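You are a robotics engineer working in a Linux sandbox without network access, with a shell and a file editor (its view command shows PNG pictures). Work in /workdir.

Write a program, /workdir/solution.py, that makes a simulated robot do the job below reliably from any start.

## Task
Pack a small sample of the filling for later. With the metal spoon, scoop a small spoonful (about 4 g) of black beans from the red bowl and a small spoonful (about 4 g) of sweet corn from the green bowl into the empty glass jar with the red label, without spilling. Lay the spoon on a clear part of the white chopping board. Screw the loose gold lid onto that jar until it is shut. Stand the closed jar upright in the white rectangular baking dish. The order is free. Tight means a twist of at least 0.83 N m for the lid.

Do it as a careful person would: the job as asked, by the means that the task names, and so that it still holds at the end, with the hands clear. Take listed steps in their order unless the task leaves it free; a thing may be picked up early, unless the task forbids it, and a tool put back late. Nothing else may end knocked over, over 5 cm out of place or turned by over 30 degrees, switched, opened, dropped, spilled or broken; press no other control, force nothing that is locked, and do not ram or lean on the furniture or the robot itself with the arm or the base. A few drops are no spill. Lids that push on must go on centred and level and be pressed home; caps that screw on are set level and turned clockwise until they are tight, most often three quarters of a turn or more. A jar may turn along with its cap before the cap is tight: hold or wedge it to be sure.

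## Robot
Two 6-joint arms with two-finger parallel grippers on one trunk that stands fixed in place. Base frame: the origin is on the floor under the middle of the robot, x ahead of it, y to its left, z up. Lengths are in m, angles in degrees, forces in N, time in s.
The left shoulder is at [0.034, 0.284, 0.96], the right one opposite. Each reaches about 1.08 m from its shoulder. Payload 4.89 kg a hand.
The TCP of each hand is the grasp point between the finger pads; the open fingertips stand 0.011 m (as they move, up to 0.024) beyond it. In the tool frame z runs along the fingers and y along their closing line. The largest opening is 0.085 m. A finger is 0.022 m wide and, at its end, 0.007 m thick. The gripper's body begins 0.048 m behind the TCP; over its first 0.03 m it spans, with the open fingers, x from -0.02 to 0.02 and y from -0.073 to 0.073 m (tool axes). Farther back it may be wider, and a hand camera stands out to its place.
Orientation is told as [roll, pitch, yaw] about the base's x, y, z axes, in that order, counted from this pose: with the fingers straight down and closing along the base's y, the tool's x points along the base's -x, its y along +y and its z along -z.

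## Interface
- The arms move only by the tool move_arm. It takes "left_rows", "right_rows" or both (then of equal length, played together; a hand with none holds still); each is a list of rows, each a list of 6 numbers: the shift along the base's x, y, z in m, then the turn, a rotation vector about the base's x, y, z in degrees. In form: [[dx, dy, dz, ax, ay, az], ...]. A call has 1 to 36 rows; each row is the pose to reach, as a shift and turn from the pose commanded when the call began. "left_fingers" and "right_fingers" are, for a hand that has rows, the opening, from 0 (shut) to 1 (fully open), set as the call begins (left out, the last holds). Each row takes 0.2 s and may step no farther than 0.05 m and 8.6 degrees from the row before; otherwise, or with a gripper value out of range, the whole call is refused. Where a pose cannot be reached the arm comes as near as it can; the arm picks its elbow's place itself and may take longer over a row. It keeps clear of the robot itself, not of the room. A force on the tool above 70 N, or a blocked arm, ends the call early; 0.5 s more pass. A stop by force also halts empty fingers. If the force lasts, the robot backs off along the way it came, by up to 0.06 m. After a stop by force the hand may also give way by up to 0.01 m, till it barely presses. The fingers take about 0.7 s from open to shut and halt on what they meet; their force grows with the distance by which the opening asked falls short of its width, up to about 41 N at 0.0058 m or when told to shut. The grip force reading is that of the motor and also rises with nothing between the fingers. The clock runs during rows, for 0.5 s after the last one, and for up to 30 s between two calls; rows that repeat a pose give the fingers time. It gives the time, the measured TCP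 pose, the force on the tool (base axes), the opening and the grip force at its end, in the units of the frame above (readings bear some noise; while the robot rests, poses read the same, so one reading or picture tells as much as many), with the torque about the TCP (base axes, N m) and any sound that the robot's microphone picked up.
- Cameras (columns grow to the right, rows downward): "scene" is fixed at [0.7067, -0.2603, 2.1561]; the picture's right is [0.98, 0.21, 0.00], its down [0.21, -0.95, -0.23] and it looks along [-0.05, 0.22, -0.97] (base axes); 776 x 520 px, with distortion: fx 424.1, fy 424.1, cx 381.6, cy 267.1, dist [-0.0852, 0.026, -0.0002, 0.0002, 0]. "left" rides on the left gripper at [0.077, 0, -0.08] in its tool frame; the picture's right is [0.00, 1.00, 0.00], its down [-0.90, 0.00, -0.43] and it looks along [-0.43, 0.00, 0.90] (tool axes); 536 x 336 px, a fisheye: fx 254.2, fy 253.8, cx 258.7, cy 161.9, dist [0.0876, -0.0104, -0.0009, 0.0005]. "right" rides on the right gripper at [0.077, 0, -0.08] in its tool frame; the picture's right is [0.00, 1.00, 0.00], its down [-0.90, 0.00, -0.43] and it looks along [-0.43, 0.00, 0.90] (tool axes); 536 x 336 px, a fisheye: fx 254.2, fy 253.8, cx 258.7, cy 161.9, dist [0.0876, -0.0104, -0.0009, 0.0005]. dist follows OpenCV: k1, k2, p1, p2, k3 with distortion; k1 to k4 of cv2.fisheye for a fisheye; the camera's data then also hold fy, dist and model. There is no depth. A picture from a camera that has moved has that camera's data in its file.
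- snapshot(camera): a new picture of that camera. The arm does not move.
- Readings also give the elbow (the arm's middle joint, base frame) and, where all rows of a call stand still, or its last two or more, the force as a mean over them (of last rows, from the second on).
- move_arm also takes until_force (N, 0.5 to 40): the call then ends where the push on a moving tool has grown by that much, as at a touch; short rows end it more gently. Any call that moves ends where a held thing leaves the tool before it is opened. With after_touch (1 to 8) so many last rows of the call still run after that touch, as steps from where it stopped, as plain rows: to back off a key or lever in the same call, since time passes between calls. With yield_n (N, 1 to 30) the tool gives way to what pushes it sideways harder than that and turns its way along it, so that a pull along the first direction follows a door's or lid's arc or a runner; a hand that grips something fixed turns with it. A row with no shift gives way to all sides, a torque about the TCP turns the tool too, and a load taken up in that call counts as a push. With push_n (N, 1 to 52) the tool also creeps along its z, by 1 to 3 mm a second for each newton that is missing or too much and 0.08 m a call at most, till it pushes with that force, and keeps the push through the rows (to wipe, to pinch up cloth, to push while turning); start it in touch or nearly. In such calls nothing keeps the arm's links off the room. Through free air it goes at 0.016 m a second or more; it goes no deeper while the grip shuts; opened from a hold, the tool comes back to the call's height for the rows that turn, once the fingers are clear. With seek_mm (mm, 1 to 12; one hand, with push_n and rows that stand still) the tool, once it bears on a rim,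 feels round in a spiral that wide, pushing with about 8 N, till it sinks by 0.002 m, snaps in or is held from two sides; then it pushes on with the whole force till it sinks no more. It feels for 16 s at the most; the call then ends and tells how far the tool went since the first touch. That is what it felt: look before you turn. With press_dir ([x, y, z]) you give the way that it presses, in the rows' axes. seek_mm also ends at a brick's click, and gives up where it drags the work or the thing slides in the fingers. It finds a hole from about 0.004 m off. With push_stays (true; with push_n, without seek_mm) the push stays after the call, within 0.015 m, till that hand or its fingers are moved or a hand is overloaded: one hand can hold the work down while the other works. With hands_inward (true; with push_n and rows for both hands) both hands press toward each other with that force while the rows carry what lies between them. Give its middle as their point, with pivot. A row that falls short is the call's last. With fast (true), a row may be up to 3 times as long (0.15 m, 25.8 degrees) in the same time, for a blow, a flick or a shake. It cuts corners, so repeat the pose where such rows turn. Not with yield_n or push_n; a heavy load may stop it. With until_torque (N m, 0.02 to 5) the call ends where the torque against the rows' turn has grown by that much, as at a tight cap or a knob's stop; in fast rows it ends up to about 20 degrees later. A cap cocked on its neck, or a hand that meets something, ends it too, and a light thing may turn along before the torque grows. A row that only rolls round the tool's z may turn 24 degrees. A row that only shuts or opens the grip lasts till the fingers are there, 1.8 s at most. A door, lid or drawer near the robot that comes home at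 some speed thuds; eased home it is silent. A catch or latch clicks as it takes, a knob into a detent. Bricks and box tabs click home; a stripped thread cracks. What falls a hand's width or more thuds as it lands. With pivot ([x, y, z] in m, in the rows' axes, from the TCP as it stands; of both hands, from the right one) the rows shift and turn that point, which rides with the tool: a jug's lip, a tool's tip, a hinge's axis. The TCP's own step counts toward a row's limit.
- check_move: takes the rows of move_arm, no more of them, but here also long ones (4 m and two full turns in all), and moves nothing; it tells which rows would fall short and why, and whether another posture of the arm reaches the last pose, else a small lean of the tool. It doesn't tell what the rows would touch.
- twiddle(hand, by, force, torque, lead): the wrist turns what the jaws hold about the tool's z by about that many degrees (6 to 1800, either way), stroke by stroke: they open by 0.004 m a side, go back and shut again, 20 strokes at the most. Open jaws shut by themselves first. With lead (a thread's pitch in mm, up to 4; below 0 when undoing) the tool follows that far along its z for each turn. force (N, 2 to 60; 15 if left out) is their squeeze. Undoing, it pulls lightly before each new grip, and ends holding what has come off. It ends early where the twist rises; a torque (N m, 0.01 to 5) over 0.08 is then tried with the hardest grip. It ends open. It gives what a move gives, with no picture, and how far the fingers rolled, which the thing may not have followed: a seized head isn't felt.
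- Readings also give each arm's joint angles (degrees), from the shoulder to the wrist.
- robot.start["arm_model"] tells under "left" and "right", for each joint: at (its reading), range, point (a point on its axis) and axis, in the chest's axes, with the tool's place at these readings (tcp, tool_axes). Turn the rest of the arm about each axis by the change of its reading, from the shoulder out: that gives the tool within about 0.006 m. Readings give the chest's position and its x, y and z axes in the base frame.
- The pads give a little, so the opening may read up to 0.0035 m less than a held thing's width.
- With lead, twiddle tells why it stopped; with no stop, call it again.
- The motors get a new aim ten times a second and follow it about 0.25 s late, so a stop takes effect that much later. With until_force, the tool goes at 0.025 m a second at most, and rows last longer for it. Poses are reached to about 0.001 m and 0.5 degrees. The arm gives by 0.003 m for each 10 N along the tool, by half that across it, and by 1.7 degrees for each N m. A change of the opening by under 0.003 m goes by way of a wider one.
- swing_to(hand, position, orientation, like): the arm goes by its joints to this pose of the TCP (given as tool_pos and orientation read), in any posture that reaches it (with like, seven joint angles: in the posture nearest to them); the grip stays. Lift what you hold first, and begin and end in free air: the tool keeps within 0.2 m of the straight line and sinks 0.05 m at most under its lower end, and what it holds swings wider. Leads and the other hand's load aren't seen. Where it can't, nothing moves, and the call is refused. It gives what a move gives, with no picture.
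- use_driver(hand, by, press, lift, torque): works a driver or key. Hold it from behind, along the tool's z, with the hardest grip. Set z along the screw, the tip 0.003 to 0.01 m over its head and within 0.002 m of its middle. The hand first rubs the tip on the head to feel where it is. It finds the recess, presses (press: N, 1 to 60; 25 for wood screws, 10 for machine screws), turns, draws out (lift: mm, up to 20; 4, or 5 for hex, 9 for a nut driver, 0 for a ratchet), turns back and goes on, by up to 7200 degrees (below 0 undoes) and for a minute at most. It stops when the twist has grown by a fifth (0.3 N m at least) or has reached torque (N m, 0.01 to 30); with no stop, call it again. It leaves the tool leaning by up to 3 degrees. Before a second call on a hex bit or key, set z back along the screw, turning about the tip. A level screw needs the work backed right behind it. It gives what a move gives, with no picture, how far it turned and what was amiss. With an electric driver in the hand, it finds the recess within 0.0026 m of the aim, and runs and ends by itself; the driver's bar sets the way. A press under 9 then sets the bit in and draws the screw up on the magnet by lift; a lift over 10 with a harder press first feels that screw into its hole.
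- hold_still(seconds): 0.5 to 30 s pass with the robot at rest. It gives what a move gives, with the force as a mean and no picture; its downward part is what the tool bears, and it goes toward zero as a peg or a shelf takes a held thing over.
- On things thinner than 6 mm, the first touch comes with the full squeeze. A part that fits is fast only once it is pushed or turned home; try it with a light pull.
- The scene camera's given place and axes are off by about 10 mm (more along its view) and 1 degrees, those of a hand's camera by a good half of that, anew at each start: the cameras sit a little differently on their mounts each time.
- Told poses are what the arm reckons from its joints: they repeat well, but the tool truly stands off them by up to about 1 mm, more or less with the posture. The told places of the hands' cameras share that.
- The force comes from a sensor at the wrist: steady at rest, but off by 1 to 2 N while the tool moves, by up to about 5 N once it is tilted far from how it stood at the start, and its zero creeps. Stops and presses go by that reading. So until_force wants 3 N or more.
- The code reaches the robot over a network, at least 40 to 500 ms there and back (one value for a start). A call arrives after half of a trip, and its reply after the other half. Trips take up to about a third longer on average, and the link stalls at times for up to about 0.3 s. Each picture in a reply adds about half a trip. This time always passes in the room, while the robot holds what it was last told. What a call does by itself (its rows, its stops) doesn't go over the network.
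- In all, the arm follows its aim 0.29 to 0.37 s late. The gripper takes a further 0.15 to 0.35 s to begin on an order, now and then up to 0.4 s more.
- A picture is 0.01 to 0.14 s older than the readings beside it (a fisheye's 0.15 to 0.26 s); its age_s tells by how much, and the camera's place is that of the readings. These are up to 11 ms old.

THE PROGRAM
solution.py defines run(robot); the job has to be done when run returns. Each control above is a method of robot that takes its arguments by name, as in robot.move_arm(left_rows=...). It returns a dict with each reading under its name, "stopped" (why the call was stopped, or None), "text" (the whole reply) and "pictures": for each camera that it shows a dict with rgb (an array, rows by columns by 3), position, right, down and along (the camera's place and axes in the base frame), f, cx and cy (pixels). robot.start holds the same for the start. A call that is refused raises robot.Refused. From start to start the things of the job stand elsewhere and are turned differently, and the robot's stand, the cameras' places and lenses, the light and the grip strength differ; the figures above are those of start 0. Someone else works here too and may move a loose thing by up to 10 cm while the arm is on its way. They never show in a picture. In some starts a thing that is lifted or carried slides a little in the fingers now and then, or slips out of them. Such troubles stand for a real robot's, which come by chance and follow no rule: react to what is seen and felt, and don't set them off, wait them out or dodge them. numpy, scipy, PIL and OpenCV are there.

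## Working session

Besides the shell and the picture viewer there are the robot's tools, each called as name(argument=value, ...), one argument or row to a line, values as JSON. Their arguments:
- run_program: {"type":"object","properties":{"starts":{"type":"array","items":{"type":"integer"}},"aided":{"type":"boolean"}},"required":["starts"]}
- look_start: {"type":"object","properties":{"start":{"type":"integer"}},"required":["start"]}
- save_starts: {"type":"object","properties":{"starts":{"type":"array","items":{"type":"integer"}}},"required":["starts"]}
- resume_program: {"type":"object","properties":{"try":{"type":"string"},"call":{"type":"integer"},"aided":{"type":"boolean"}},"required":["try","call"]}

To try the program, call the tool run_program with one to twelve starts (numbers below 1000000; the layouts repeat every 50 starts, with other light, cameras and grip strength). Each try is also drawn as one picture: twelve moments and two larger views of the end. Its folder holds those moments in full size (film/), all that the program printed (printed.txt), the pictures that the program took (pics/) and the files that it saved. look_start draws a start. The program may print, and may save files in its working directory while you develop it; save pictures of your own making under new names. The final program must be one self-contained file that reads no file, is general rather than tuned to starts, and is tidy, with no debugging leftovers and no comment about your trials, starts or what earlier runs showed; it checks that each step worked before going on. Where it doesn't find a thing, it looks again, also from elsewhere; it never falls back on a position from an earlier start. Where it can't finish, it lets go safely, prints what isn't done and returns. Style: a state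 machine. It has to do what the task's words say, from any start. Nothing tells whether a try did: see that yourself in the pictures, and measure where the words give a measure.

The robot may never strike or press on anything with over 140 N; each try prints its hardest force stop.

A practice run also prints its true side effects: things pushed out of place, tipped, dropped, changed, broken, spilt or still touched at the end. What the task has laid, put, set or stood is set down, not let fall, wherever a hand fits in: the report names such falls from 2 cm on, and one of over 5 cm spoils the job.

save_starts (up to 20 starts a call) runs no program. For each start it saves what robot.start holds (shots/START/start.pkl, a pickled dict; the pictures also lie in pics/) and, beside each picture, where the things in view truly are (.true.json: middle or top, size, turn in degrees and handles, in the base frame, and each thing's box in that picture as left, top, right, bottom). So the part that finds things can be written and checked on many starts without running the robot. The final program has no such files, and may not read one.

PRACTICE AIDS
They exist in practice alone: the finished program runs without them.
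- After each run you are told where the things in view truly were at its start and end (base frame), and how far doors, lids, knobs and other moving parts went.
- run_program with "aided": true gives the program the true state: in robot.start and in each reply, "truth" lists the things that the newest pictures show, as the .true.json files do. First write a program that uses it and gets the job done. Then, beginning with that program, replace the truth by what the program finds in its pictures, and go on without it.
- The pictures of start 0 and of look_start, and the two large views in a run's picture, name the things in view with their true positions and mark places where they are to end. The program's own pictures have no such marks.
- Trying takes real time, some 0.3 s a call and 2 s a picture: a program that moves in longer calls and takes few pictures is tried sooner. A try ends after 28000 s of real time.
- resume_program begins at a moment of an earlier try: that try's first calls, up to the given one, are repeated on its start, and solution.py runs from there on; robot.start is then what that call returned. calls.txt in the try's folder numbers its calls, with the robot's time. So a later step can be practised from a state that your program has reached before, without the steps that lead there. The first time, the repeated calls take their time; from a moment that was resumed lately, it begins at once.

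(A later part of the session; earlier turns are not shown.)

```bash
cd /workdir; cat dev/parts/30_arm.py
```

```text
# ---------------------------------------------------------------- arms

UPPER_ARM, FOREARM, WRIST_OFFSET, WRIST_LINK, HAND_LENGTH = 0.425, 0.392, 0.134, 0.1, 0.2421
JOINT_RANGES = np.array([(-75, 165), (-48, 107), (17, 160), (-61, 268), (14, 143), (-173, 173)])
WIDEST_GAP = 0.085
CAMERA = np.array([0.077, 0.0, -0.08])
PAD_MIDDLE = 0.011
FLATWISE = 0.0055       # a grip narrower than this has the spoon's handle by its faces, not by its edges
JAR_LEG = 0.045         # how far the jar is carried between two readings of the grip

# Where a hand waits: ahead of its shoulder, outward of it, over the counter.
RESTS = [(0.33, 0.06, 0.33), (0.36, 0.24, 0.33), (0.5, 0.24, 0.38)]

# Paces: how far the tool may go and turn in one row.
BRISK, STEADY, SCOOPING, GENTLE, CREEP = (0.045, 8.0), (0.022, 7.0), (0.012, 5.0), (0.008, 4.0), (0.003, 2.0)


def fingertip(gap):
    """How far the fingertips stand beyond the TCP."""
    return float(np.interp(gap, [0.03, 0.05, 0.064, 0.075, WIDEST_GAP], [0.024, 0.022, 0.0195, 0.016, 0.011]))


def gripper_balls(gap):
    """Balls (x, y, z, radius in the tool's axes) that cover the gripper and its camera."""
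    tip, side = fingertip(gap), gap / 2
    finger = [(0, side + 0.006, tip - 0.01, 0.011), (0, side + 0.007, tip - 0.028, 0.012),
              (0, 0.009 + 0.57 * gap, tip - 0.054, 0.019), (0, 0.043 + 0.15 * gap, -0.07, 0.021)]
    middle = [(0, 0, -0.076, 0.03), (0, 0, -0.112, 0.04), (0, 0, -0.15, 0.04), (0, 0, -0.195, 0.042),
              (0.082, 0, -0.098, 0.022), (0.055, 0, -0.115, 0.016), (-0.04, 0, -0.1, 0.028)]
    return np.array(finger + [(x, -y, z, radius) for x, y, z, radius in finger] + middle)


def balls_at(poses, balls):
    centres = placed(poses, balls[:, :3])
    return np.concatenate([centres, np.broadcast_to(balls[:, 3:], centres.shape[:-1] + (1,))], -1)


def gaps_between(balls, others):
    """For each set of balls, its least distance from the other balls."""
    offsets = balls[..., :, None, :3] - others[:, :3]
    return (np.linalg.norm(offsets, axis=-1) - balls[..., :, None, 3] - others[:, 3]).min(axis=(-1, -2))


class Link:
    """The line to the robot: makes the calls and keeps the newest readings."""

    def __init__(self, robot):
        self.robot, self.readings, self.moved = robot, robot.start, False

    def call(self, control, **arguments):
        try:
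            reply = getattr(self.robot, control)(**arguments)
        except self.robot.Refused as refusal:
            raise Trouble(f"{control} was refused: {refusal}") from refusal
        self.readings = {**self.readings, **reply}
        self.moved = control != "snapshot" and (self.moved or control != "check_move")
        return reply

    def settle(self):
        """Pictures are older than the readings beside them: let the arm come to rest first."""
        if self.moved:
            time.sleep(0.6)


class Arm:
    """One arm: its readings, its kinematics and its moves."""

    def __init__(self, link, name, room):
        self.link, self.name, self.room = link, name, room
        self.side = 1 if name == "left" else -1
        start = link.robot.start
        self.base = np.array(start["chest position"]) + start["arm_model"][name]["point"][0]
        self.partner = None
        self.mount_error = np.zeros(6)
        self.held, self.hold = None, None
        self.grounded = False           # what it holds stands firm and may be let go
        self.aimed = self.pose          # where it was last sent
        self.shunned = []               # such aims at the times when something went wrong

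    def reading(self, what):
        return np.array(self.link.readings[f"{self.name}_{what}"], float)

    @property
    def pose(self):
        turned = Rotation.from_euler("xyz", self.reading("orientation"), degrees=True)
        return frame(self.reading("tool_pos"), turned.as_matrix() @ FINGERS_DOWN)

    @property
    def gap(self):
        return float(self.reading("finger_gap"))

    @property
    def sagging(self):
        return self.held is self.room.jar and self.gap < Jar.girth

    @property
    def spoon_roll(self):
        """How far the held spoon has rolled about its handle, from lying square between the pads."""
        return float(np.degrees(np.arctan2(self.hold[1, 2], -self.hold[1, 1])))

    @property
    def drift(self):
        """How far the spoon has turned between the pads since its handle was gripped."""
        return strides([self.hold, np.linalg.inv(SPOON_GRIP)])[1][0]

    @property
    def askew(self):
        return self.gap < FLATWISE or self.drift > 14

    @property
    def cramped(self):
        return self.clearance([self.pose], beside=self.partner.balls()[0])[0] < 0.025

    def take(self, thing):
        """Note that the thing now rides in this hand."""
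        if thing.carrier:
            thing.carrier.part_with_held()
        pose = thing.rest @ thing.lie
        if len(thing.yaws) == 1:
            pose = frame(spot(pose), attitude(bearing(self.pose[:3, 1]) - 90))
        self.held, self.hold = thing, np.linalg.inv(self.pose) @ pose
        thing.carrier, thing.handled = self, True

    def part_with_held(self):
        thing = self.held
        thing.rest, thing.lie, thing.carrier = thing.pose, frame(), None
        self.held, self.hold, self.grounded = None, None, False

    def carrying(self, thing_poses):
        """The tool's poses that bring the held thing to these."""
        return np.asarray(thing_poses) @ np.linalg.inv(self.hold)

    # -- planning

    def posture(self, poses):
        """Joint angles for these poses of the tool, and balls that cover the arm's links."""
        along, camera_side = poses[:, :3, 2], poses[:, :3, 0]
        wrist = spot(poses) - HAND_LENGTH * along
        offset = wrist - self.base
        span = np.maximum(np.hypot(offset[:, 0], offset[:, 1]), WRIST_OFFSET)
        pan = np.arctan2(offset[:, 1], offset[:, 0]) + self.side * np.arcsin(WRIST_OFFSET / span)
        ahead = np.column_stack([np.cos(pan), np.sin(pan), 0 * pan])
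        inward = self.side * np.cross(ahead, UP)
        link = self.side * np.cross(inward, along)
        link /= np.linalg.norm(link, axis=1, keepdims=True) + 1e-9
        knuckle = wrist - WRIST_LINK * link
        forearm_end = knuckle - WRIST_OFFSET * inward
        out, high = ((forearm_end - self.base) * ahead).sum(1), forearm_end[:, 2] - self.base[2]
        bend = np.arccos(np.clip((out ** 2 + high ** 2 - UPPER_ARM ** 2 - FOREARM ** 2)
                                 / (2 * UPPER_ARM * FOREARM), -1, 1))
        lean = np.arctan2(out, high) - np.arctan2(FOREARM * np.sin(bend), UPPER_ARM + FOREARM * np.cos(bend))
        nod = lean + bend + np.arctan2(link[:, 2], (link * ahead).sum(1))
        swivel = np.arccos(np.clip((along * inward).sum(1), -1, 1))
        roll = np.arctan2(self.side * (np.cross(link, camera_side) * along).sum(1), -(link * camera_side).sum(1))
        joints = np.degrees(np.column_stack([-self.side * pan, lean, bend, nod, swivel, roll]))
        joints[:, 3] = (joints[:, 3] + 76.5) % 360 - 76.5
        elbow = self.base + UPPER_ARM * (np.sin(lean)[:, None] * ahead + np.cos(lean)[:, None] * UP)
        tubes = [(wrist + 0.015 * link, knuckle - 0.015 * link, 4, 0.045),
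                 (knuckle, forearm_end - 0.015 * inward, 4, 0.048), (forearm_end, elbow, 8, 0.05),
                 (elbow, elbow + 0.15 * inward, 3, 0.095),
                 (elbow + 0.138 * inward, self.base + 0.138 * inward, 6, 0.08),
                 (self.base + 0.06 * inward, self.base + 0 * inward, 2, 0.075)]
        balls = [np.column_stack([a + share * (b - a), np.full(len(a), radius)])
                 for a, b, count, radius in tubes for share in np.linspace(0, 1, count)]
        return joints, np.stack(balls, 1)

    def reached(self, joints):
        """The tool's poses at these joint angles."""
        pan, lean, bend, nod, swivel, roll = np.radians(joints).T[..., None]
        ahead = np.hstack([np.cos(pan), -self.side * np.sin(pan), 0 * pan])
        inward = self.side * np.cross(ahead, UP)
        upper, fore, link = (np.sin(angle) * ahead + np.cos(angle) * UP
                             for angle in (lean, lean + bend, np.pi / 2 + lean + bend - nod))
        along = np.cos(swivel) * inward + np.sin(swivel) * self.side * np.cross(link, inward)
        camera_side = np.sin(roll) * self.side * np.cross(along, link) - np.cos(roll) * link
        wrist = self.base + UPPER_ARM * upper + FOREARM * fore + WRIST_OFFSET * inward + WRIST_LINK * link
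        axes = np.stack([camera_side, np.cross(along, camera_side), along], -1)
        return np.array([frame(*pose) for pose in zip(wrist + HAND_LENGTH * along, axes)])

    def balls(self, poses=None, gap=None, laden=True):
        """Balls that cover the arm, the gripper and what it holds, at each of these poses."""
        poses = self.pose[None] if poses is None else np.asarray(poses)
        parts = [self.posture(poses)[1], balls_at(poses, gripper_balls(self.gap if gap is None else gap))]
        if laden and self.held:
            parts.append(balls_at(poses @ self.hold, self.held.balls))
        return np.concatenate(parts, 1)

    def fixed_beside(self):
        """The other arm's balls, if it holds something and so does not make way."""
        return self.partner.balls()[0] if self.partner.held else None

    def clearance(self, poses, gap=None, laden=True, ignore=(), beside=None):
        """For each pose: the clearance from the room and from the balls beside it, if any."""
        balls = self.balls(poses, gap, laden)
        clearance = self.room.clearance(balls, ignore)
        return clearance if beside is None else np.minimum(clearance, gaps_between(balls, beside) - 0.01)

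    def leeway(self, poses, **checks):
        """The clearance, shrunk near the end of a joint's range, and negative beyond that."""
        joints = self.posture(np.asarray(poses))[0]
        slack = np.minimum(joints - JOINT_RANGES[:, 0], JOINT_RANGES[:, 1] - joints).min(1)
        return np.minimum(self.clearance(poses, **checks), 0.01 + np.minimum(0.002 * slack, 0.015 * slack))

    def continuous(self, poses):
        return np.abs(np.diff(self.posture(np.asarray(poses))[0], axis=0)).max(initial=0) < 90

    def winding(self, pose):
        """To which side the wrist is rolled; it cannot change sides with the camera on top."""
        return np.sign(self.posture(pose[None])[0][0, 5])

    def effort(self, pose):
        """The farthest that a joint has to turn on the way to this pose."""
        return float(np.ptp(self.posture(np.array([self.pose, pose]))[0], axis=0).max())

    def mishaps(self, way):
        """How often something has gone wrong at a pose of this way."""
        offsets = [np.linalg.inv(pose) @ np.asarray(way) for pose in self.shunned]
        return sum(((np.linalg.norm(spot(offset), axis=1) < 0.02) & (np.einsum("nii->n", offset) > 3.93)).any()
                   for offset in offsets)

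    def ranked(self, ways, penalties=None, need=0.004, **checks):
        """Indices of the usable ways (lists of poses), those with most leeway for least effort first."""
        scores = {}
        for k, way in enumerate(ways):
            room = self.leeway(way, **checks).min()
            if room >= need and self.continuous(way):
                costs = 3e-5 * self.effort(way[0]) + 0.015 * self.mishaps(way) + (penalties[k] if penalties else 0.0)
                scores[k] = min(room, 0.03) - costs
        return sorted(scores, key=scores.get, reverse=True)

    def usable(self, ways, penalties=None, **checks):
        return [ways[k] for k in self.ranked(ways, penalties, **checks)]

    def best(self, ways, penalties=None, **checks):
        for way in self.usable(ways, penalties, **checks):
            return way
        raise OutOfReach(f"the {self.name} hand finds no pose with room enough")

    def route(self, goal, beside=None):
        """The shortest roomy way to the goal, over or round what stands between; None if there is none."""
        start = self.pose
        turn = goal[:3, :3] @ start[:3, :3].T
        twist = np.degrees(np.arctan2(turn[1, 0] - turn[0, 1], turn[0, 0] + turn[1, 1]))
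        shares = np.linspace(0, 1, 25)
        arch = np.minimum(1, 4 * np.minimum(shares, 1 - shares))[:, None]
        bulges = [(0, 0, 0), (-0.12, 0, 0), (-0.06, 0.2 * self.side, 0), (0.1, 0, 0.05)]
        low, high = sorted((start[2, 3], goal[2, 3]))
        levels = [high, *(low + lift for lift in (0.0, 0.03, 0.06, 0.1, 0.15, 0.22))]

        def climbed(pose, level, slant):
            return shifted(pose, max(0.0, level - pose[2, 3]) * (UP + slant * heading(bearing(self.base - spot(pose)))))

        upright = self.held and self.held.level_only
        windings = [(twist, 0), (twist - np.copysign(360, twist), 0)] + [(twist, 360), (twist, -360)] * (not upright)
        ways = []
        for level, slant in itertools.product(levels, (0.0, 0.7)):
            first, last = climbed(start, level, slant), climbed(goal, level, slant)
            by_joints = np.linspace(*self.posture(np.array([first, last]))[0], len(shares))
            middles = [] if upright else [self.reached(by_joints)]
            for yaw, roll in windings:
                middle = between([first, frame(spot(last), attitude(-yaw) @ last[:3, :3])], [0, 1], shares)
                yawed, rolled = (Rotation.from_rotvec(np.outer(shares, UP * angle), degrees=True).as_matrix()
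                                 for angle in (yaw, roll))
                middle[:, :3, :3] = yawed @ middle[:, :3, :3] @ rolled
                middles.append(middle)
            for middle, bulge in itertools.product(middles, bulges):
                ways.append(np.array([start, *map(shifted, middle, arch * bulge), goal]))
        at_start, at_goal = self.leeway([start, goal], beside=beside) - 0.003
        at_ends, squeeze = max(min(at_start, at_goal), -0.02), max(-0.02 - at_start, 0.0)
        best_way, best_room = None, min(0.004, at_ends)
        for way in sorted(ways, key=lambda way: paced(way, 0.03, 8.0)[-1]):
            if self.leeway(way[2::4], beside=beside).min() + squeeze < best_room:
                continue
            fine = subdivided(way)
            rooms = self.leeway(fine, beside=beside) + squeeze * ramp(np.arange(len(fine)), 12, 2)
            room = rooms.min() if self.continuous(fine) else -1.0
            if room >= min(0.015, at_ends):
                return way
            if room > best_room:
                best_way, best_room = way, room
        return best_way

    # -- moving

    def rows(self, poses):
        """The arguments of a call that goes through these poses."""
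        turns = Rotation.from_matrix(poses[:, :3, :3] @ self.pose[:3, :3].T).as_rotvec(degrees=True)
        return {f"{self.name}_rows": np.hstack([spot(poses) - spot(self.pose), turns]).tolist()}

    def would_reach(self, poses):
        """Ask the robot whether it can go through these poses."""
        return f"{self.name} hand would fall short" not in self.link.call("check_move", **self.rows(poses))

    def send(self, poses, gap=None, **options):
        """One call through these poses; tells why it was stopped, if it was."""
        sagged = self.sagging
        if gap is not None:
            options[f"{self.name}_fingers"] = float(gap / WIDEST_GAP)
        stopped = self.link.call("move_arm", **self.rows(poses), **options)["stopped"]
        if self.held and self.gap < self.held.thinnest:
            thing = self.held
            self.part_with_held()
            raise Lost(thing, f"has left the {self.name} hand")
        if self.sagging and not sagged:
            raise Trouble(f"the jar has slid down in the {self.name} hand")
        return stopped

    def follow(self, way, pace=BRISK, **options):
        """Go through the poses, easing in and out; tells whether a touch or a twist ended the move."""
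        way, self.aimed = np.concatenate([[self.pose], way]), way[-1]
        marks = paced(way, *pace)
        calls = max(marks[-1] / 31, strides(way)[0].sum() / JAR_LEG if self.held is self.room.jar else 0.0)
        legs = np.linspace(0, marks[-1], int(np.ceil(calls)) + 1)
        for begin, end in zip(legs, legs[1:]):
            rows = np.arange(int(np.ceil(end - begin)) + 2)
            speeds = np.minimum(1, np.minimum(rows + 1, len(rows) - rows) / 3)
            speeds = speeds if speeds.sum() >= end - begin else np.ones(len(rows))
            poses = between(way, marks, begin + (end - begin) * np.cumsum(speeds) / speeds.sum())
            stopped = self.send(poses, **options)
            if stopped and "asked" in stopped:
                return True
            if stopped:
                raise Trouble(f"the {self.name} arm was stopped: {stopped}")
            if np.linalg.norm(spot(self.pose) - spot(poses[-1])) > 0.009:
                self.shunned.append(poses[-1])
                raise OutOfReach(f"the {self.name} arm fell short of its goal")
        return False

    def go(self, goal, pace=BRISK, **options):
        """Travel to the goal by a clear route; the other arm makes way if it has to and can."""
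        beside, way = self.partner.balls()[0], None
        if self.partner.held or self.clearance([goal], beside=beside)[0] >= min(0.01, self.clearance([goal])[0]):
            way = self.route(goal, beside)
        if way is None and not self.partner.held and (wanted := self.route(goal)) is not None:
            self.partner.rest(self.balls(wanted[::4]).reshape(-1, 4))
            way = self.route(goal, self.partner.balls()[0])
        if way is None:
            raise OutOfReach(f"the {self.name} hand finds no clear route")
        self.follow(way, pace, **options)

    def go_to_any(self, goals, pace=BRISK):
        """Travel to the first of these goals that has a clear route; tells which one that is."""
        for k, goal in enumerate(itertools.islice(goals, 24)):
            with contextlib.suppress(OutOfReach):
                self.go(goal, pace)
                return k
        raise OutOfReach(f"the {self.name} hand finds no place that it can get to")

    def rest(self, beside=None):
        """Withdraw to the arm's own side, clear of these balls, keeping what it holds level."""
        tilts = [self.pose[:3, :3]] + [FINGERS_DOWN] * (not self.held)
        for (x, y, height), tilt in itertools.product(RESTS, tilts):
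            place = at_height(self.base + (x, y * self.side, 0.0), self.room.counter + height)
            ways = [[frame(place, attitude(yaw) @ tilt)] for yaw in range(-180, 180, 15)]
            for k in self.ranked(ways, need=0.012, beside=beside)[:2]:
                if (way := self.route(ways[k][0], self.partner.balls()[0])) is not None:
                    return self.follow(way, STEADY if self.held else BRISK)
        raise OutOfReach(f"the {self.name} hand finds no place to wait at")

    def grip(self, gap):
        """Set the fingers and wait for them."""
        self.send(self.pose[None], gap)

    def let_go(self, gap, distance):
        """Open the fingers and draw the hand back that far."""
        if self.held:
            self.part_with_held()
        self.grip(min(gap, WIDEST_GAP))
        self.follow([drawn_back(self.pose, distance)], STEADY)

    def stand_clear(self):
        """Let go and draw back, if the hand is close to something."""
        if self.held or self.cramped:
            self.let_go(self.gap + 0.03, 0.075)

    def look(self):
        self.link.settle()
        picture = self.link.call("snapshot", camera=self.name)["pictures"][self.name]
        robot_balls = np.concatenate([arm.balls(laden=False)[0] for arm in (self, self.partner)])
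        return View(picture, self.name, self.mount_error, robot_balls)

    def viewpoints(self, target, distance, elevation, offside=18.0, yaws=range(0, 360, 15)):
        """Tool poses whose camera sees the target from that far and high, offside of the fingers."""
        poses = []
        for yaw in yaws:
            axes = aim(yaw, elevation - offside)
            poses.append(frame(target - distance * attitude(yaw, elevation)[:, 0] - axes @ CAMERA, axes))
        return poses
```

```bash
cd /workdir; sed -n 1,400p dev/parts/40_job.py
```

```text
# ---------------------------------------------------------------- the job

USUAL_COUNTER = 0.9
# Where the left hand looks at the counter from: x, y, height, yaw, dip.  The right hand mirrors it.
TOUR = [(0.58, 0.42, 0.33, 180, 90), (0.62, 0.36, 0.27, 270, 60), (0.78, 0.32, 0.31, 290, 55),
        (0.62, 0.24, 0.27, 80, 72)]
HOVER = 0.07                            # height of the last look before a grasp from above
JAR_BACK = 0.085                        # how far back from its grip a hand is clear of the jar
SPOON_GAP, NARROW_GAP, LID_GAP = 0.036, 0.024, 0.076    # how far the fingers are open before such grasps
# Grasps from above in the thing's axes, the best first.  The cramped ones only serve to shift the spoon.
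SPOON_GRASPS = [spoon_grasp(x, 0, turn) for x in (0.0, 0.014) for turn in (0, -6, 6, -12, 12)]
CRAMPED_GRASPS = [spoon_grasp(x, side * tilt, turn) for x, tilt in ((0, 0), (0.02, 0), (-0.025, 0), (0, 14), (0.02, 14),
                                                                   (-0.025, 12), (-0.05, 0), (0, 27), (0.02, 27))
                  for side in (1, -1) for turn in (0, 180, 15, -15, 165, 195)]
LID_GRASPS = [frame(LID_PICK * UP, aim(180 + turn, 90)) for turn in sorted(range(-180, 180, 15), key=abs)]
# Where the left camera watches the spoon from: a factor on the distance, elevation, offside of the fingers.
POSTS = [(1.0, 56, 18), (1.2, 56, 8), (1.2, 72, 18), (1.5, 60, 8)]
SEATED, CLOSED = 0.005, 0.009           # how far the lid is over the rim once it sits on the neck, and when shut
TIGHT = 1.05                            # N m: the twist to which the lid is turned
PATIENCE = 10                           # how often any one state may be entered
STEPS = ("beans in the jar", "corn in the jar", "spoon on the board", "lid tight", "jar in the dish")


class Job:
    """The state machine.  Each state is a method that does and checks one step and returns the next state."""

    def __init__(self, robot):
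        self.link, self.room = Link(robot), Room(USUAL_COUNTER)
        self.left, self.right = self.arms = [Arm(self.link, name, self.room) for name in ("left", "right")]
        self.left.partner, self.right.partner = self.right, self.left
        self.bare = None                # places at which the counter was seen to be bare
        self.to_scoop = [self.room.beans, self.room.corn]
        self.shifting = False           # the spoon has been taken up only to be laid elsewhere
        self.spoonful = False           # the spoon holds what the jar lacks
        self.lid_turn = None            # how far the lid has been turned since it was set on the neck
        self.done = set()
        self.trouble, self.astray = None, set()

    def run(self, state):
        visits = collections.Counter()
        while state:
            visits[state] += 1
            try:
                state = state() if visits[state] <= PATIENCE else self.give_up()
            except Trouble as trouble:
                print(f"{state.__name__}: {trouble}")
                self.trouble, state = trouble, self.recover

    def next_step(self):
        """The state that goes on from how things stand."""
        spoon, jar = self.room.spoon, self.room.jar
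        if self.bare is None:
            return self.survey
        if "lid tight" in self.done:
            return self.carry_jar if jar.carrier else self.grip_jar
        if jar.carrier and not jar.carrier.grounded:
            return self.move_jar
        if "spoon on the board" in self.done:
            if not jar.carrier:
                return self.hold_jar
            return self.tighten if self.lid_turn is not None else self.set_lid if self.right.held else self.pick_lid
        if not spoon.carrier:
            return self.pick_spoon
        if self.shifting or spoon.carrier is self.left:
            return self.shift_spoon if self.shifting else self.pass_spoon
        if self.spoonful:
            return self.pour
        return self.pass_back if self.right.askew else self.scoop if self.to_scoop else self.lay_spoon

    # -- looking

    def tour(self, shift=(0.0, 0.0, 0.0), turn=0.0):
        """Pictures of the whole counter, from the hands that are free."""
        views = []
        for (x, y, height, yaw, dip), arm in itertools.product(TOUR, self.arms):
            place = np.array([x, arm.side * y, self.room.counter + height]) + shift
            with contextlib.suppress(OutOfReach):
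                if not arm.held:
                    arm.go(frame(place, aim(arm.side * (yaw + turn), dip)))
                    views.append(arm.look())
        return views

    def view_from(self, arm, target, distance, elevation, beside=None):
        """A picture of the target from about that far and high."""
        beside = arm.fixed_beside() if beside is None else beside
        variants = ((1.0, 0), (1.0, 12), (1.0, -12), (1.3, 0), (1.3, 12), (1.3, -15), (1.6, -20))
        rings = ([[pose] for pose in arm.viewpoints(target, stretch * distance, min(elevation + tilt, 90), 15)]
                 for stretch, tilt in variants)
        arm.go_to_any(pose for ring in rings for pose, in arm.usable(ring, need=0.012, beside=beside)[:3])
        return arm.look()

    def locate(self, thing, views, chart, ruled_out=()):
        """Find the thing in the views; tells whether it was seen."""
        room = self.room
        may_touch = (thing, room.board, room.dish) if thing.handled else (thing,)

        def allowed(pose):
            place = spot(pose)
            return room.footroom(place, may_touch) > 0 and all(apart(place, other) > 0.03 for other in ruled_out)

        def standing(pose, reach):
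            place, yaw = spot(pose), bearing(pose[:3, 0]) if len(thing.yaws) > 1 else 0.0
            return settled(thing, frame(at_height(place, room.ground(thing, place)), attitude(yaw)), views, reach)

        found = find(thing, views, chart, room.counter, allowed)
        fits = [standing(found.rest, 0.009 * thing.handled)] if found.likeness else []
        stayed = [standing(thing.rest, 0.0)] if thing.rest is not None and not ruled_out else []
        best = likeliest(fits + stayed)
        confirmed = likeliest(stayed).likeness >= max(0.9 * thing.plain, best.likeness - 0.02)
        seen = confirmed or best.likeness >= thing.plain
        if seen:
            thing.rest, thing.lie = best.rest, best.lie
        return seen

    def sight(self, thing, views):
        """Find the thing again near its last place; tells how far it has moved."""
        before = thing.place
        if not self.locate(thing, views, Chart.around(before, 0.13, 0.0025)):
            raise Lost(thing, "is not to be seen at its place")
        return apart(before, thing.place)

    def search(self, thing):
        """Look for a thing round its last place, then all over the counter from new sides; tells if it is seen."""
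        if thing.rest is not None:
            self.room.stand(thing)
            views = []
            for arm, elevation in itertools.product(self.arms, (70, 50)):
                with contextlib.suppress(OutOfReach):
                    if not arm.held:
                        views.append(self.view_from(arm, thing.place + thing.height / 2 * UP, 0.34, elevation))
                        if self.locate(thing, views, Chart.around(thing.place, 0.2, 0.0025)):
                            return True
            if views or not any(arm.held for arm in self.arms):
                thing.ruled_out.append(thing.place)
        for shift, turn in (((0.0, 0.0, 0.0), 0), ((0.05, 0.08, -0.02), 25), ((-0.03, -0.08, 0.0), -25)):
            views = self.tour(shift, turn)
            if views and self.locate(thing, views, WORK_AREA, thing.ruled_out):
                return True
        print(f"the {thing.name} is nowhere to be seen")
        return False

    def refit(self, views):
        """Find how the spoon sits in the hand; it can roll only in the right one, which has it by its flat end."""
        spoon, arm = self.room.spoon, self.room.spoon.carrier
        rolls = np.array([-100, -90, -80, 80, 90, 100] if arm.gap < FLATWISE else range(-36, 37, 12)) - arm.spoon_roll
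        pose, score = in_hand(spoon, views, rolls if arm is self.right else ())
        if score < 0.5:
            raise Trouble("the spoon is not to be seen in the hand")
        arm.hold = np.linalg.inv(arm.pose) @ pose

    def survey(self):
        """Look the counter over, calibrate the cameras on it and find the things."""
        room = self.room
        views = [arm.look() for arm in self.arms] + self.tour()
        errors, room.counter, bare = calibrate(views, room.counter)
        for arm in self.arms:
            arm.mount_error = errors[arm.name]
        unseen = [thing for thing in room.things if not self.locate(thing, views, WORK_AREA)]
        self.bare = bare
        return self.pick_spoon if all(map(self.search, unseen)) else self.give_up

    # -- taking and setting down

    def pick_way(self, arm, thing, grasps, gap, pose=None):
        """Where the hand hovers over a thing (at this pose) and where it nearly grasps it."""
        grasps = (thing.pose if pose is None else pose) @ np.array(grasps)
        return arm.best([[drawn_back(grasp, back) for back in (HOVER, 0.025, 0.008)] for grasp in grasps],
                        list(np.linspace(0.0, 0.02, len(grasps))), gap=gap, laden=False, ignore=(thing,),
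                        beside=None if pose is not None else arm.fixed_beside())

    def can_pick(self, *how):
        with contextlib.suppress(OutOfReach):
            return bool(self.pick_way(*how))

    def pick(self, arm, thing, grasps, gap, widths):
        """Take a thing from above, after a last look from just over it."""
        above = self.pick_way(arm, thing, grasps, gap)[0]
        for _ in range(4):
            arm.go(above, gap=gap)
            self.sight(thing, [arm.look()])
            above = self.pick_way(arm, thing, grasps, gap)[0]
            lengths, turns = strides([arm.pose, above])
            if lengths[0] < 0.008 and turns[0] < 8:
                break
        else:
            raise Trouble(f"the {thing.name} does not stay in place")
        grasp = drawn_back(above, -HOVER)
        arm.follow([drawn_back(grasp, 0.03)], STEADY)
        if arm.follow([grasp], GENTLE, until_force=7) and arm.pose[2, 3] > grasp[2, 3] + 0.004:
            raise Lost(thing, "or something else is under a finger")
        arm.grip(0.0)
        if not widths[0] < arm.gap < widths[1]:
            raise Lost(thing, "is not squarely between the fingers")
        arm.take(thing)
        arm.follow([drawn_back(grasp, 0.03)], GENTLE)

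    def set_down(self, arm, rests):
        """Lower what the hand holds until it stands in one of these poses (the first is the best), and let go."""
        ways = [[raised(arm.carrying(rest), 0.02)] for rest in rests]
        ways = arm.usable(ways, list(np.linspace(0.0, 0.01, len(ways))), beside=arm.fixed_beside())
        arm.go_to_any([way[0] for way in ways], STEADY)
        self.lower(arm, 0.02)

    def lower(self, arm, drop):
        """Lower what the hand holds by about that much, until it stands, and let go."""
        thing = arm.held
        if not arm.follow([raised(arm.pose, -drop - 0.008)], CREEP, until_force=4):
            raise Trouble(f"the {thing.name} meets no ground")
        arm.let_go(arm.gap + 0.02, JAR_BACK if thing is self.room.jar else HOVER)
        self.room.stand(thing)

    def free_places(self, thing, room_needed):
        """Places of bare counter with that much room round them, those nearest to the thing first."""
        cells = np.unique(np.round(self.bare[:, :2] / 0.025), axis=0)
        places = [at_height(0.025 * cell, self.room.counter) for cell in cells]
        places.sort(key=lambda place: apart(place, thing.place))
        return (place for place in places if place[0] > self.bare[:, 0].min() + room_needed / 2
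                and self.room.footroom(place, (thing,)) > room_needed)

    # -- the spoon

    def pick_spoon(self):
        spoon = self.room.spoon
        self.shifting = spoon.level_only = self.spoonful = False
        if not self.can_pick(self.left, spoon, SPOON_GRASPS, SPOON_GAP):
            return self.shift_spoon
        self.pick(self.left, spoon, SPOON_GRASPS, SPOON_GAP, (0.004, 0.013))
        self.left.hold = np.linalg.inv(frame((-self.left.hold[0, 3], 0.0, SPOON_PICK), aim(0, 90))) @ spoon.lie
        return self.pass_spoon

    def spoon_rests(self):
        """Poses on free counter from which the left hand can take the spoon, the nearest first."""
        spoon = self.room.spoon
        places = itertools.islice(self.free_places(spoon, 0.07), 0, None, 2)
        rests = (frame(place, attitude(spoon.yaw + turn)) for place in places for turn in (0, -40, 40, -80, 80))
        return list(itertools.islice(
            (rest for rest in rests if self.room.footroom(placed(rest, Spoon.edge), (spoon,)) > 0.03
             and placed(rest, Spoon.edge)[:, 0].min() > self.bare[:, 0].min()
             and self.can_pick(self.left, spoon, SPOON_GRASPS[:1], 2 * SPOON_GAP, rest)), 60))

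    def shift_spoon(self):
        """The spoon lies where the left hand cannot take it well: either hand lays it in the open."""
        spoon, self.shifting = self.room.spoon, True
        if not spoon.carrier:
            arms = [arm for arm in self.arms if self.can_pick(arm, spoon, CRAMPED_GRASPS, NARROW_GAP)]
            if not arms:
                raise Lost(spoon, "seems to lie out of reach")
            self.pick(arms[0], spoon, CRAMPED_GRASPS, NARROW_GAP, (0.003, 0.015))
        self.set_down(spoon.carrier, [rest @ spoon.lie for rest in self.spoon_rests()])
        return self.pick_spoon

    def hand_over(self, giver, grasp, widths):
        """One hand offers the spoon, low over free counter, and the other takes it in this grasp."""
        room, spoon, taker = self.room, self.room.spoon, giver.partner
        pitch = 0 if spoon.level_only else 15
        offers = [frame((x, y, room.counter + height), attitude(yaw, pitch)) @ spoon.lie for height in (0.1, 0.16, 0.22)
                  for x in (0.55, 0.62, 0.69) for y in (0.0, 0.1, 0.2, 0.3, 0.4, 0.5) for yaw in (70, 95)]
        offers = [offers[k] for k in giver.ranked([[giver.carrying(offer)] for offer in offers], need=0.02)]
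        risks = [0.1 * offer[2, 3] + 0.01 * apart(spot(offer), spoon.place)
                 - 0.3 * min(room.footroom(placed(offer, Spoon.edge)), 0.05) for offer in offers]
        ways = [[drawn_back(offer @ grasp, 0.05), offer @ grasp] for offer in offers]
        giver.go_to_any([giver.carrying(offers[k]) for k in taker.ranked(ways, risks, need=0.015, gap=0.04)],
                        STEADY if spoon.level_only else BRISK)
        taker.go(drawn_back(spoon.pose @ grasp, 0.05), gap=0.04)
        self.refit([giver.look(), taker.look()])
        taker.follow([drawn_back(spoon.pose @ grasp, 0.04), spoon.pose @ grasp], (0.012, 4.0))
        taker.grip(0.0)
        if not widths[0] < taker.gap < widths[1]:
            raise Trouble(f"the {taker.name} hand has missed the spoon's handle")
        taker.take(spoon)
        giver.let_go(WIDEST_GAP, HOVER)

    def pass_spoon(self):
        """The right hand takes the spoon by the end of its handle."""
        self.hand_over(self.left, SPOON_GRIP, (0.007, 0.016))
        return self.next_step()

    def pass_back(self):
        """The spoon sits askew: the left hand takes it by its neck, so that the right hand can grip it anew."""
        self.hand_over(self.right, spoon_grasp(), (0.004, 0.013))
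        return self.next_step()

    def approaches(self, vessel, rows, winding):
        """The yaws, each with the tool's way, at which the spoon can run a course; the best first."""
        arm, yaws = self.right, range(-90, 181, 10)
        ways = [arm.carrying(spoon_way(vessel, yaw, rows[::2])) for yaw in yaws]
        return [(yaws[k], ways[k]) for k in arm.ranked(ways, ignore=(vessel,), need=0.008)
                if arm.winding(ways[k][0]) == winding]

    def stations(self, approaches, target, distance):
        """These approaches, each with a post for the left camera; first those at which it need not make way."""
        sides = ((0, -20, 20, -40, 40), (-60, 60, -80, 80, -100, 100))
        choices = itertools.product((True, False), POSTS, sides, approaches)
        for stays, (stretch, *angles), offsets, (yaw, way) in choices:
            posts = self.left.viewpoints(placed(way[0] @ self.right.hold, [target])[0], stretch * distance, *angles,
                                         [yaw + 180 + offset for offset in offsets])
            swept = self.right.balls(way[::2] if stays else way[:1]).reshape(-1, 4)
            for post, in self.left.usable([[post] for post in posts], [0.0004 * abs(offset) for offset in offsets],
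                                          need=0.002, beside=swept, laden=False)[:1]:
                yield yaw, way[0], post

    def pour_stations(self, winding, choice=1):
        """The stations over the jar, if the wrist has that much choice of ways into it in this winding."""
        approaches = self.approaches(self.room.jar, pouring(self.room.jar), winding)
        return self.stations(approaches if len(approaches) >= choice else [], (0.085, 0.0, 0.0), 0.165)

    def scoop_stations(self, choice=2):
        """The stations over the next bowl from which the spoon can go on to the jar without rolling over."""
        arm, bowl = self.right, self.to_scoop[0]
        windings = arm.winding(arm.pose) * np.array([1] if self.room.spoon.level_only else [1, -1])
        approaches = [approach for winding in windings if any(self.pour_stations(winding, choice))
                      for approach in self.approaches(bowl, np.r_[scooping(bowl), emptying(bowl, winding)], winding)]
        return self.stations(approaches, (0.07, 0.0, 0.012), 0.14)

    def still_fits(self, vessel, yaw, rows):
        """Whether the arm can run the course with the spoon as it now sits in the hand."""
        arm = self.right
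        way = arm.carrying(spoon_way(vessel, yaw, rows[::2]))
        if arm.leeway(way, ignore=(vessel,)).min() > 0 and arm.continuous(way):
            if self.left_in_the_way(way) or arm.would_reach(way[:36]):
                return True
            arm.shunned += list(way[::3])
        return False

    def left_in_the_way(self, way):
        return gaps_between(self.left.balls()[0], self.right.balls(way).reshape(-1, 4)) < 0.003

    def take_station(self, stations):
        """Bring the spoon to the start of a course and the left camera to its post; gives the yaw, or None."""
        for yaw, start, post in itertools.islice(stations, 12):
            with contextlib.suppress(OutOfReach):
                if self.left.route(post, self.right.balls([start])[0]) is None:
                    self.left.rest()
                self.right.go(start, STEADY if self.room.spoon.level_only else BRISK)
                self.left.go(post)
                return yaw
        return None

    def run_course(self, vessel, yaw, rows, *paces):
        """Take the spoon along a course, and at a second pace back again; the left hand makes way if it has to."""
        post, way = self.left.pose, self.right.carrying(spoon_way(vessel, yaw, rows))
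        in_the_way = self.left_in_the_way(way[::2])
        if in_the_way:
            self.left.rest(self.right.balls(way[::3]).reshape(-1, 4))
        for pace, sense in zip(paces, (1, -1)):
            self.right.follow(way[::sense], pace)
        if in_the_way:
            self.left.go(post)

    def inspect(self, vessel):
        """Look at the spoon and at the vessel below it; gives the load and how far the vessel has moved."""
        views = [self.left.look(), self.right.look()]
        self.refit(views)
        return self.to_scoop[0].weigh(self.room.spoon.pose, views[0]), self.sight(vessel, views)

    def scoop(self):
        """Scoop until the spoon holds what the jar lacks; a load that is too large goes back."""
        bowl, spoon, arm = self.to_scoop[0], self.room.spoon, self.right
        yaw = self.take_station(self.scoop_stations())
        if yaw is None:
            self.spoonful = spoon.level_only
            return self.pour if self.spoonful else self.pass_back if arm.drift > 5 else self.move_jar
        _, moved = self.inspect(bowl)
        for attempt in range(10):
            if moved > 0.015 or arm.askew or not self.still_fits(bowl, yaw, scooping(bowl)):
                return self.next_step()
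            spoon.level_only = True
            self.run_course(bowl, yaw, scooping(bowl), SCOOPING)
            load, moved = self.inspect(bowl)
            excess = bowl.given + load - SPOONFUL
            if load > 0.2 and abs(excess - 0.1) < 0.8 + 0.08 * attempt and arm.gap > FLATWISE:
                self.spoonful = True
                return self.pour
            bowl.depth = float(np.clip(bowl.depth - 0.0007 * np.clip(excess, -4, 4), -0.004, 0.016))
            if (excess > 0 or arm.askew) and moved < 0.015 and arm.gap > FLATWISE:
                self.run_course(bowl, yaw, emptying(bowl, arm.winding(arm.pose)), STEADY)
                spoon.level_only = False
        raise Trouble(f"no spoonful of the right size comes out of the {bowl.name}")

    def pour(self):
        """Tip the spoon into the jar's mouth until it is seen to be empty, and see what has arrived."""
        bowl, jar, spoon, arm = self.to_scoop[0], self.room.jar, self.room.spoon, self.right
        yaw = self.take_station(self.pour_stations(arm.winding(arm.pose)))
        if yaw is None:
            return self.move_jar
        load, moved = self.inspect(jar)
        if moved > 0.015 or not self.still_fits(jar, yaw, pouring(jar)):
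            return self.pour
        for _ in range(2):
            self.run_course(jar, yaw, pouring(jar), GENTLE, STEADY)
            left_over, moved = self.inspect(jar)
            if left_over < 0.4 or moved > 0.015:
                break
        bowl.poured += PACKING * max(load - left_over, 0.0)
        bowl.given = bowl.poured
        spoon.level_only = self.spoonful = False
        ways = [[pose] for distance, offside in ((0.13, 22), (0.15, 10))
                for pose in self.left.viewpoints(jar.place + jar.height * UP, distance, 90, offside)]
        with contextlib.suppress(OutOfReach):
            self.left.go(self.left.best(ways, need=0.01, beside=arm.balls()[0])[0])
```

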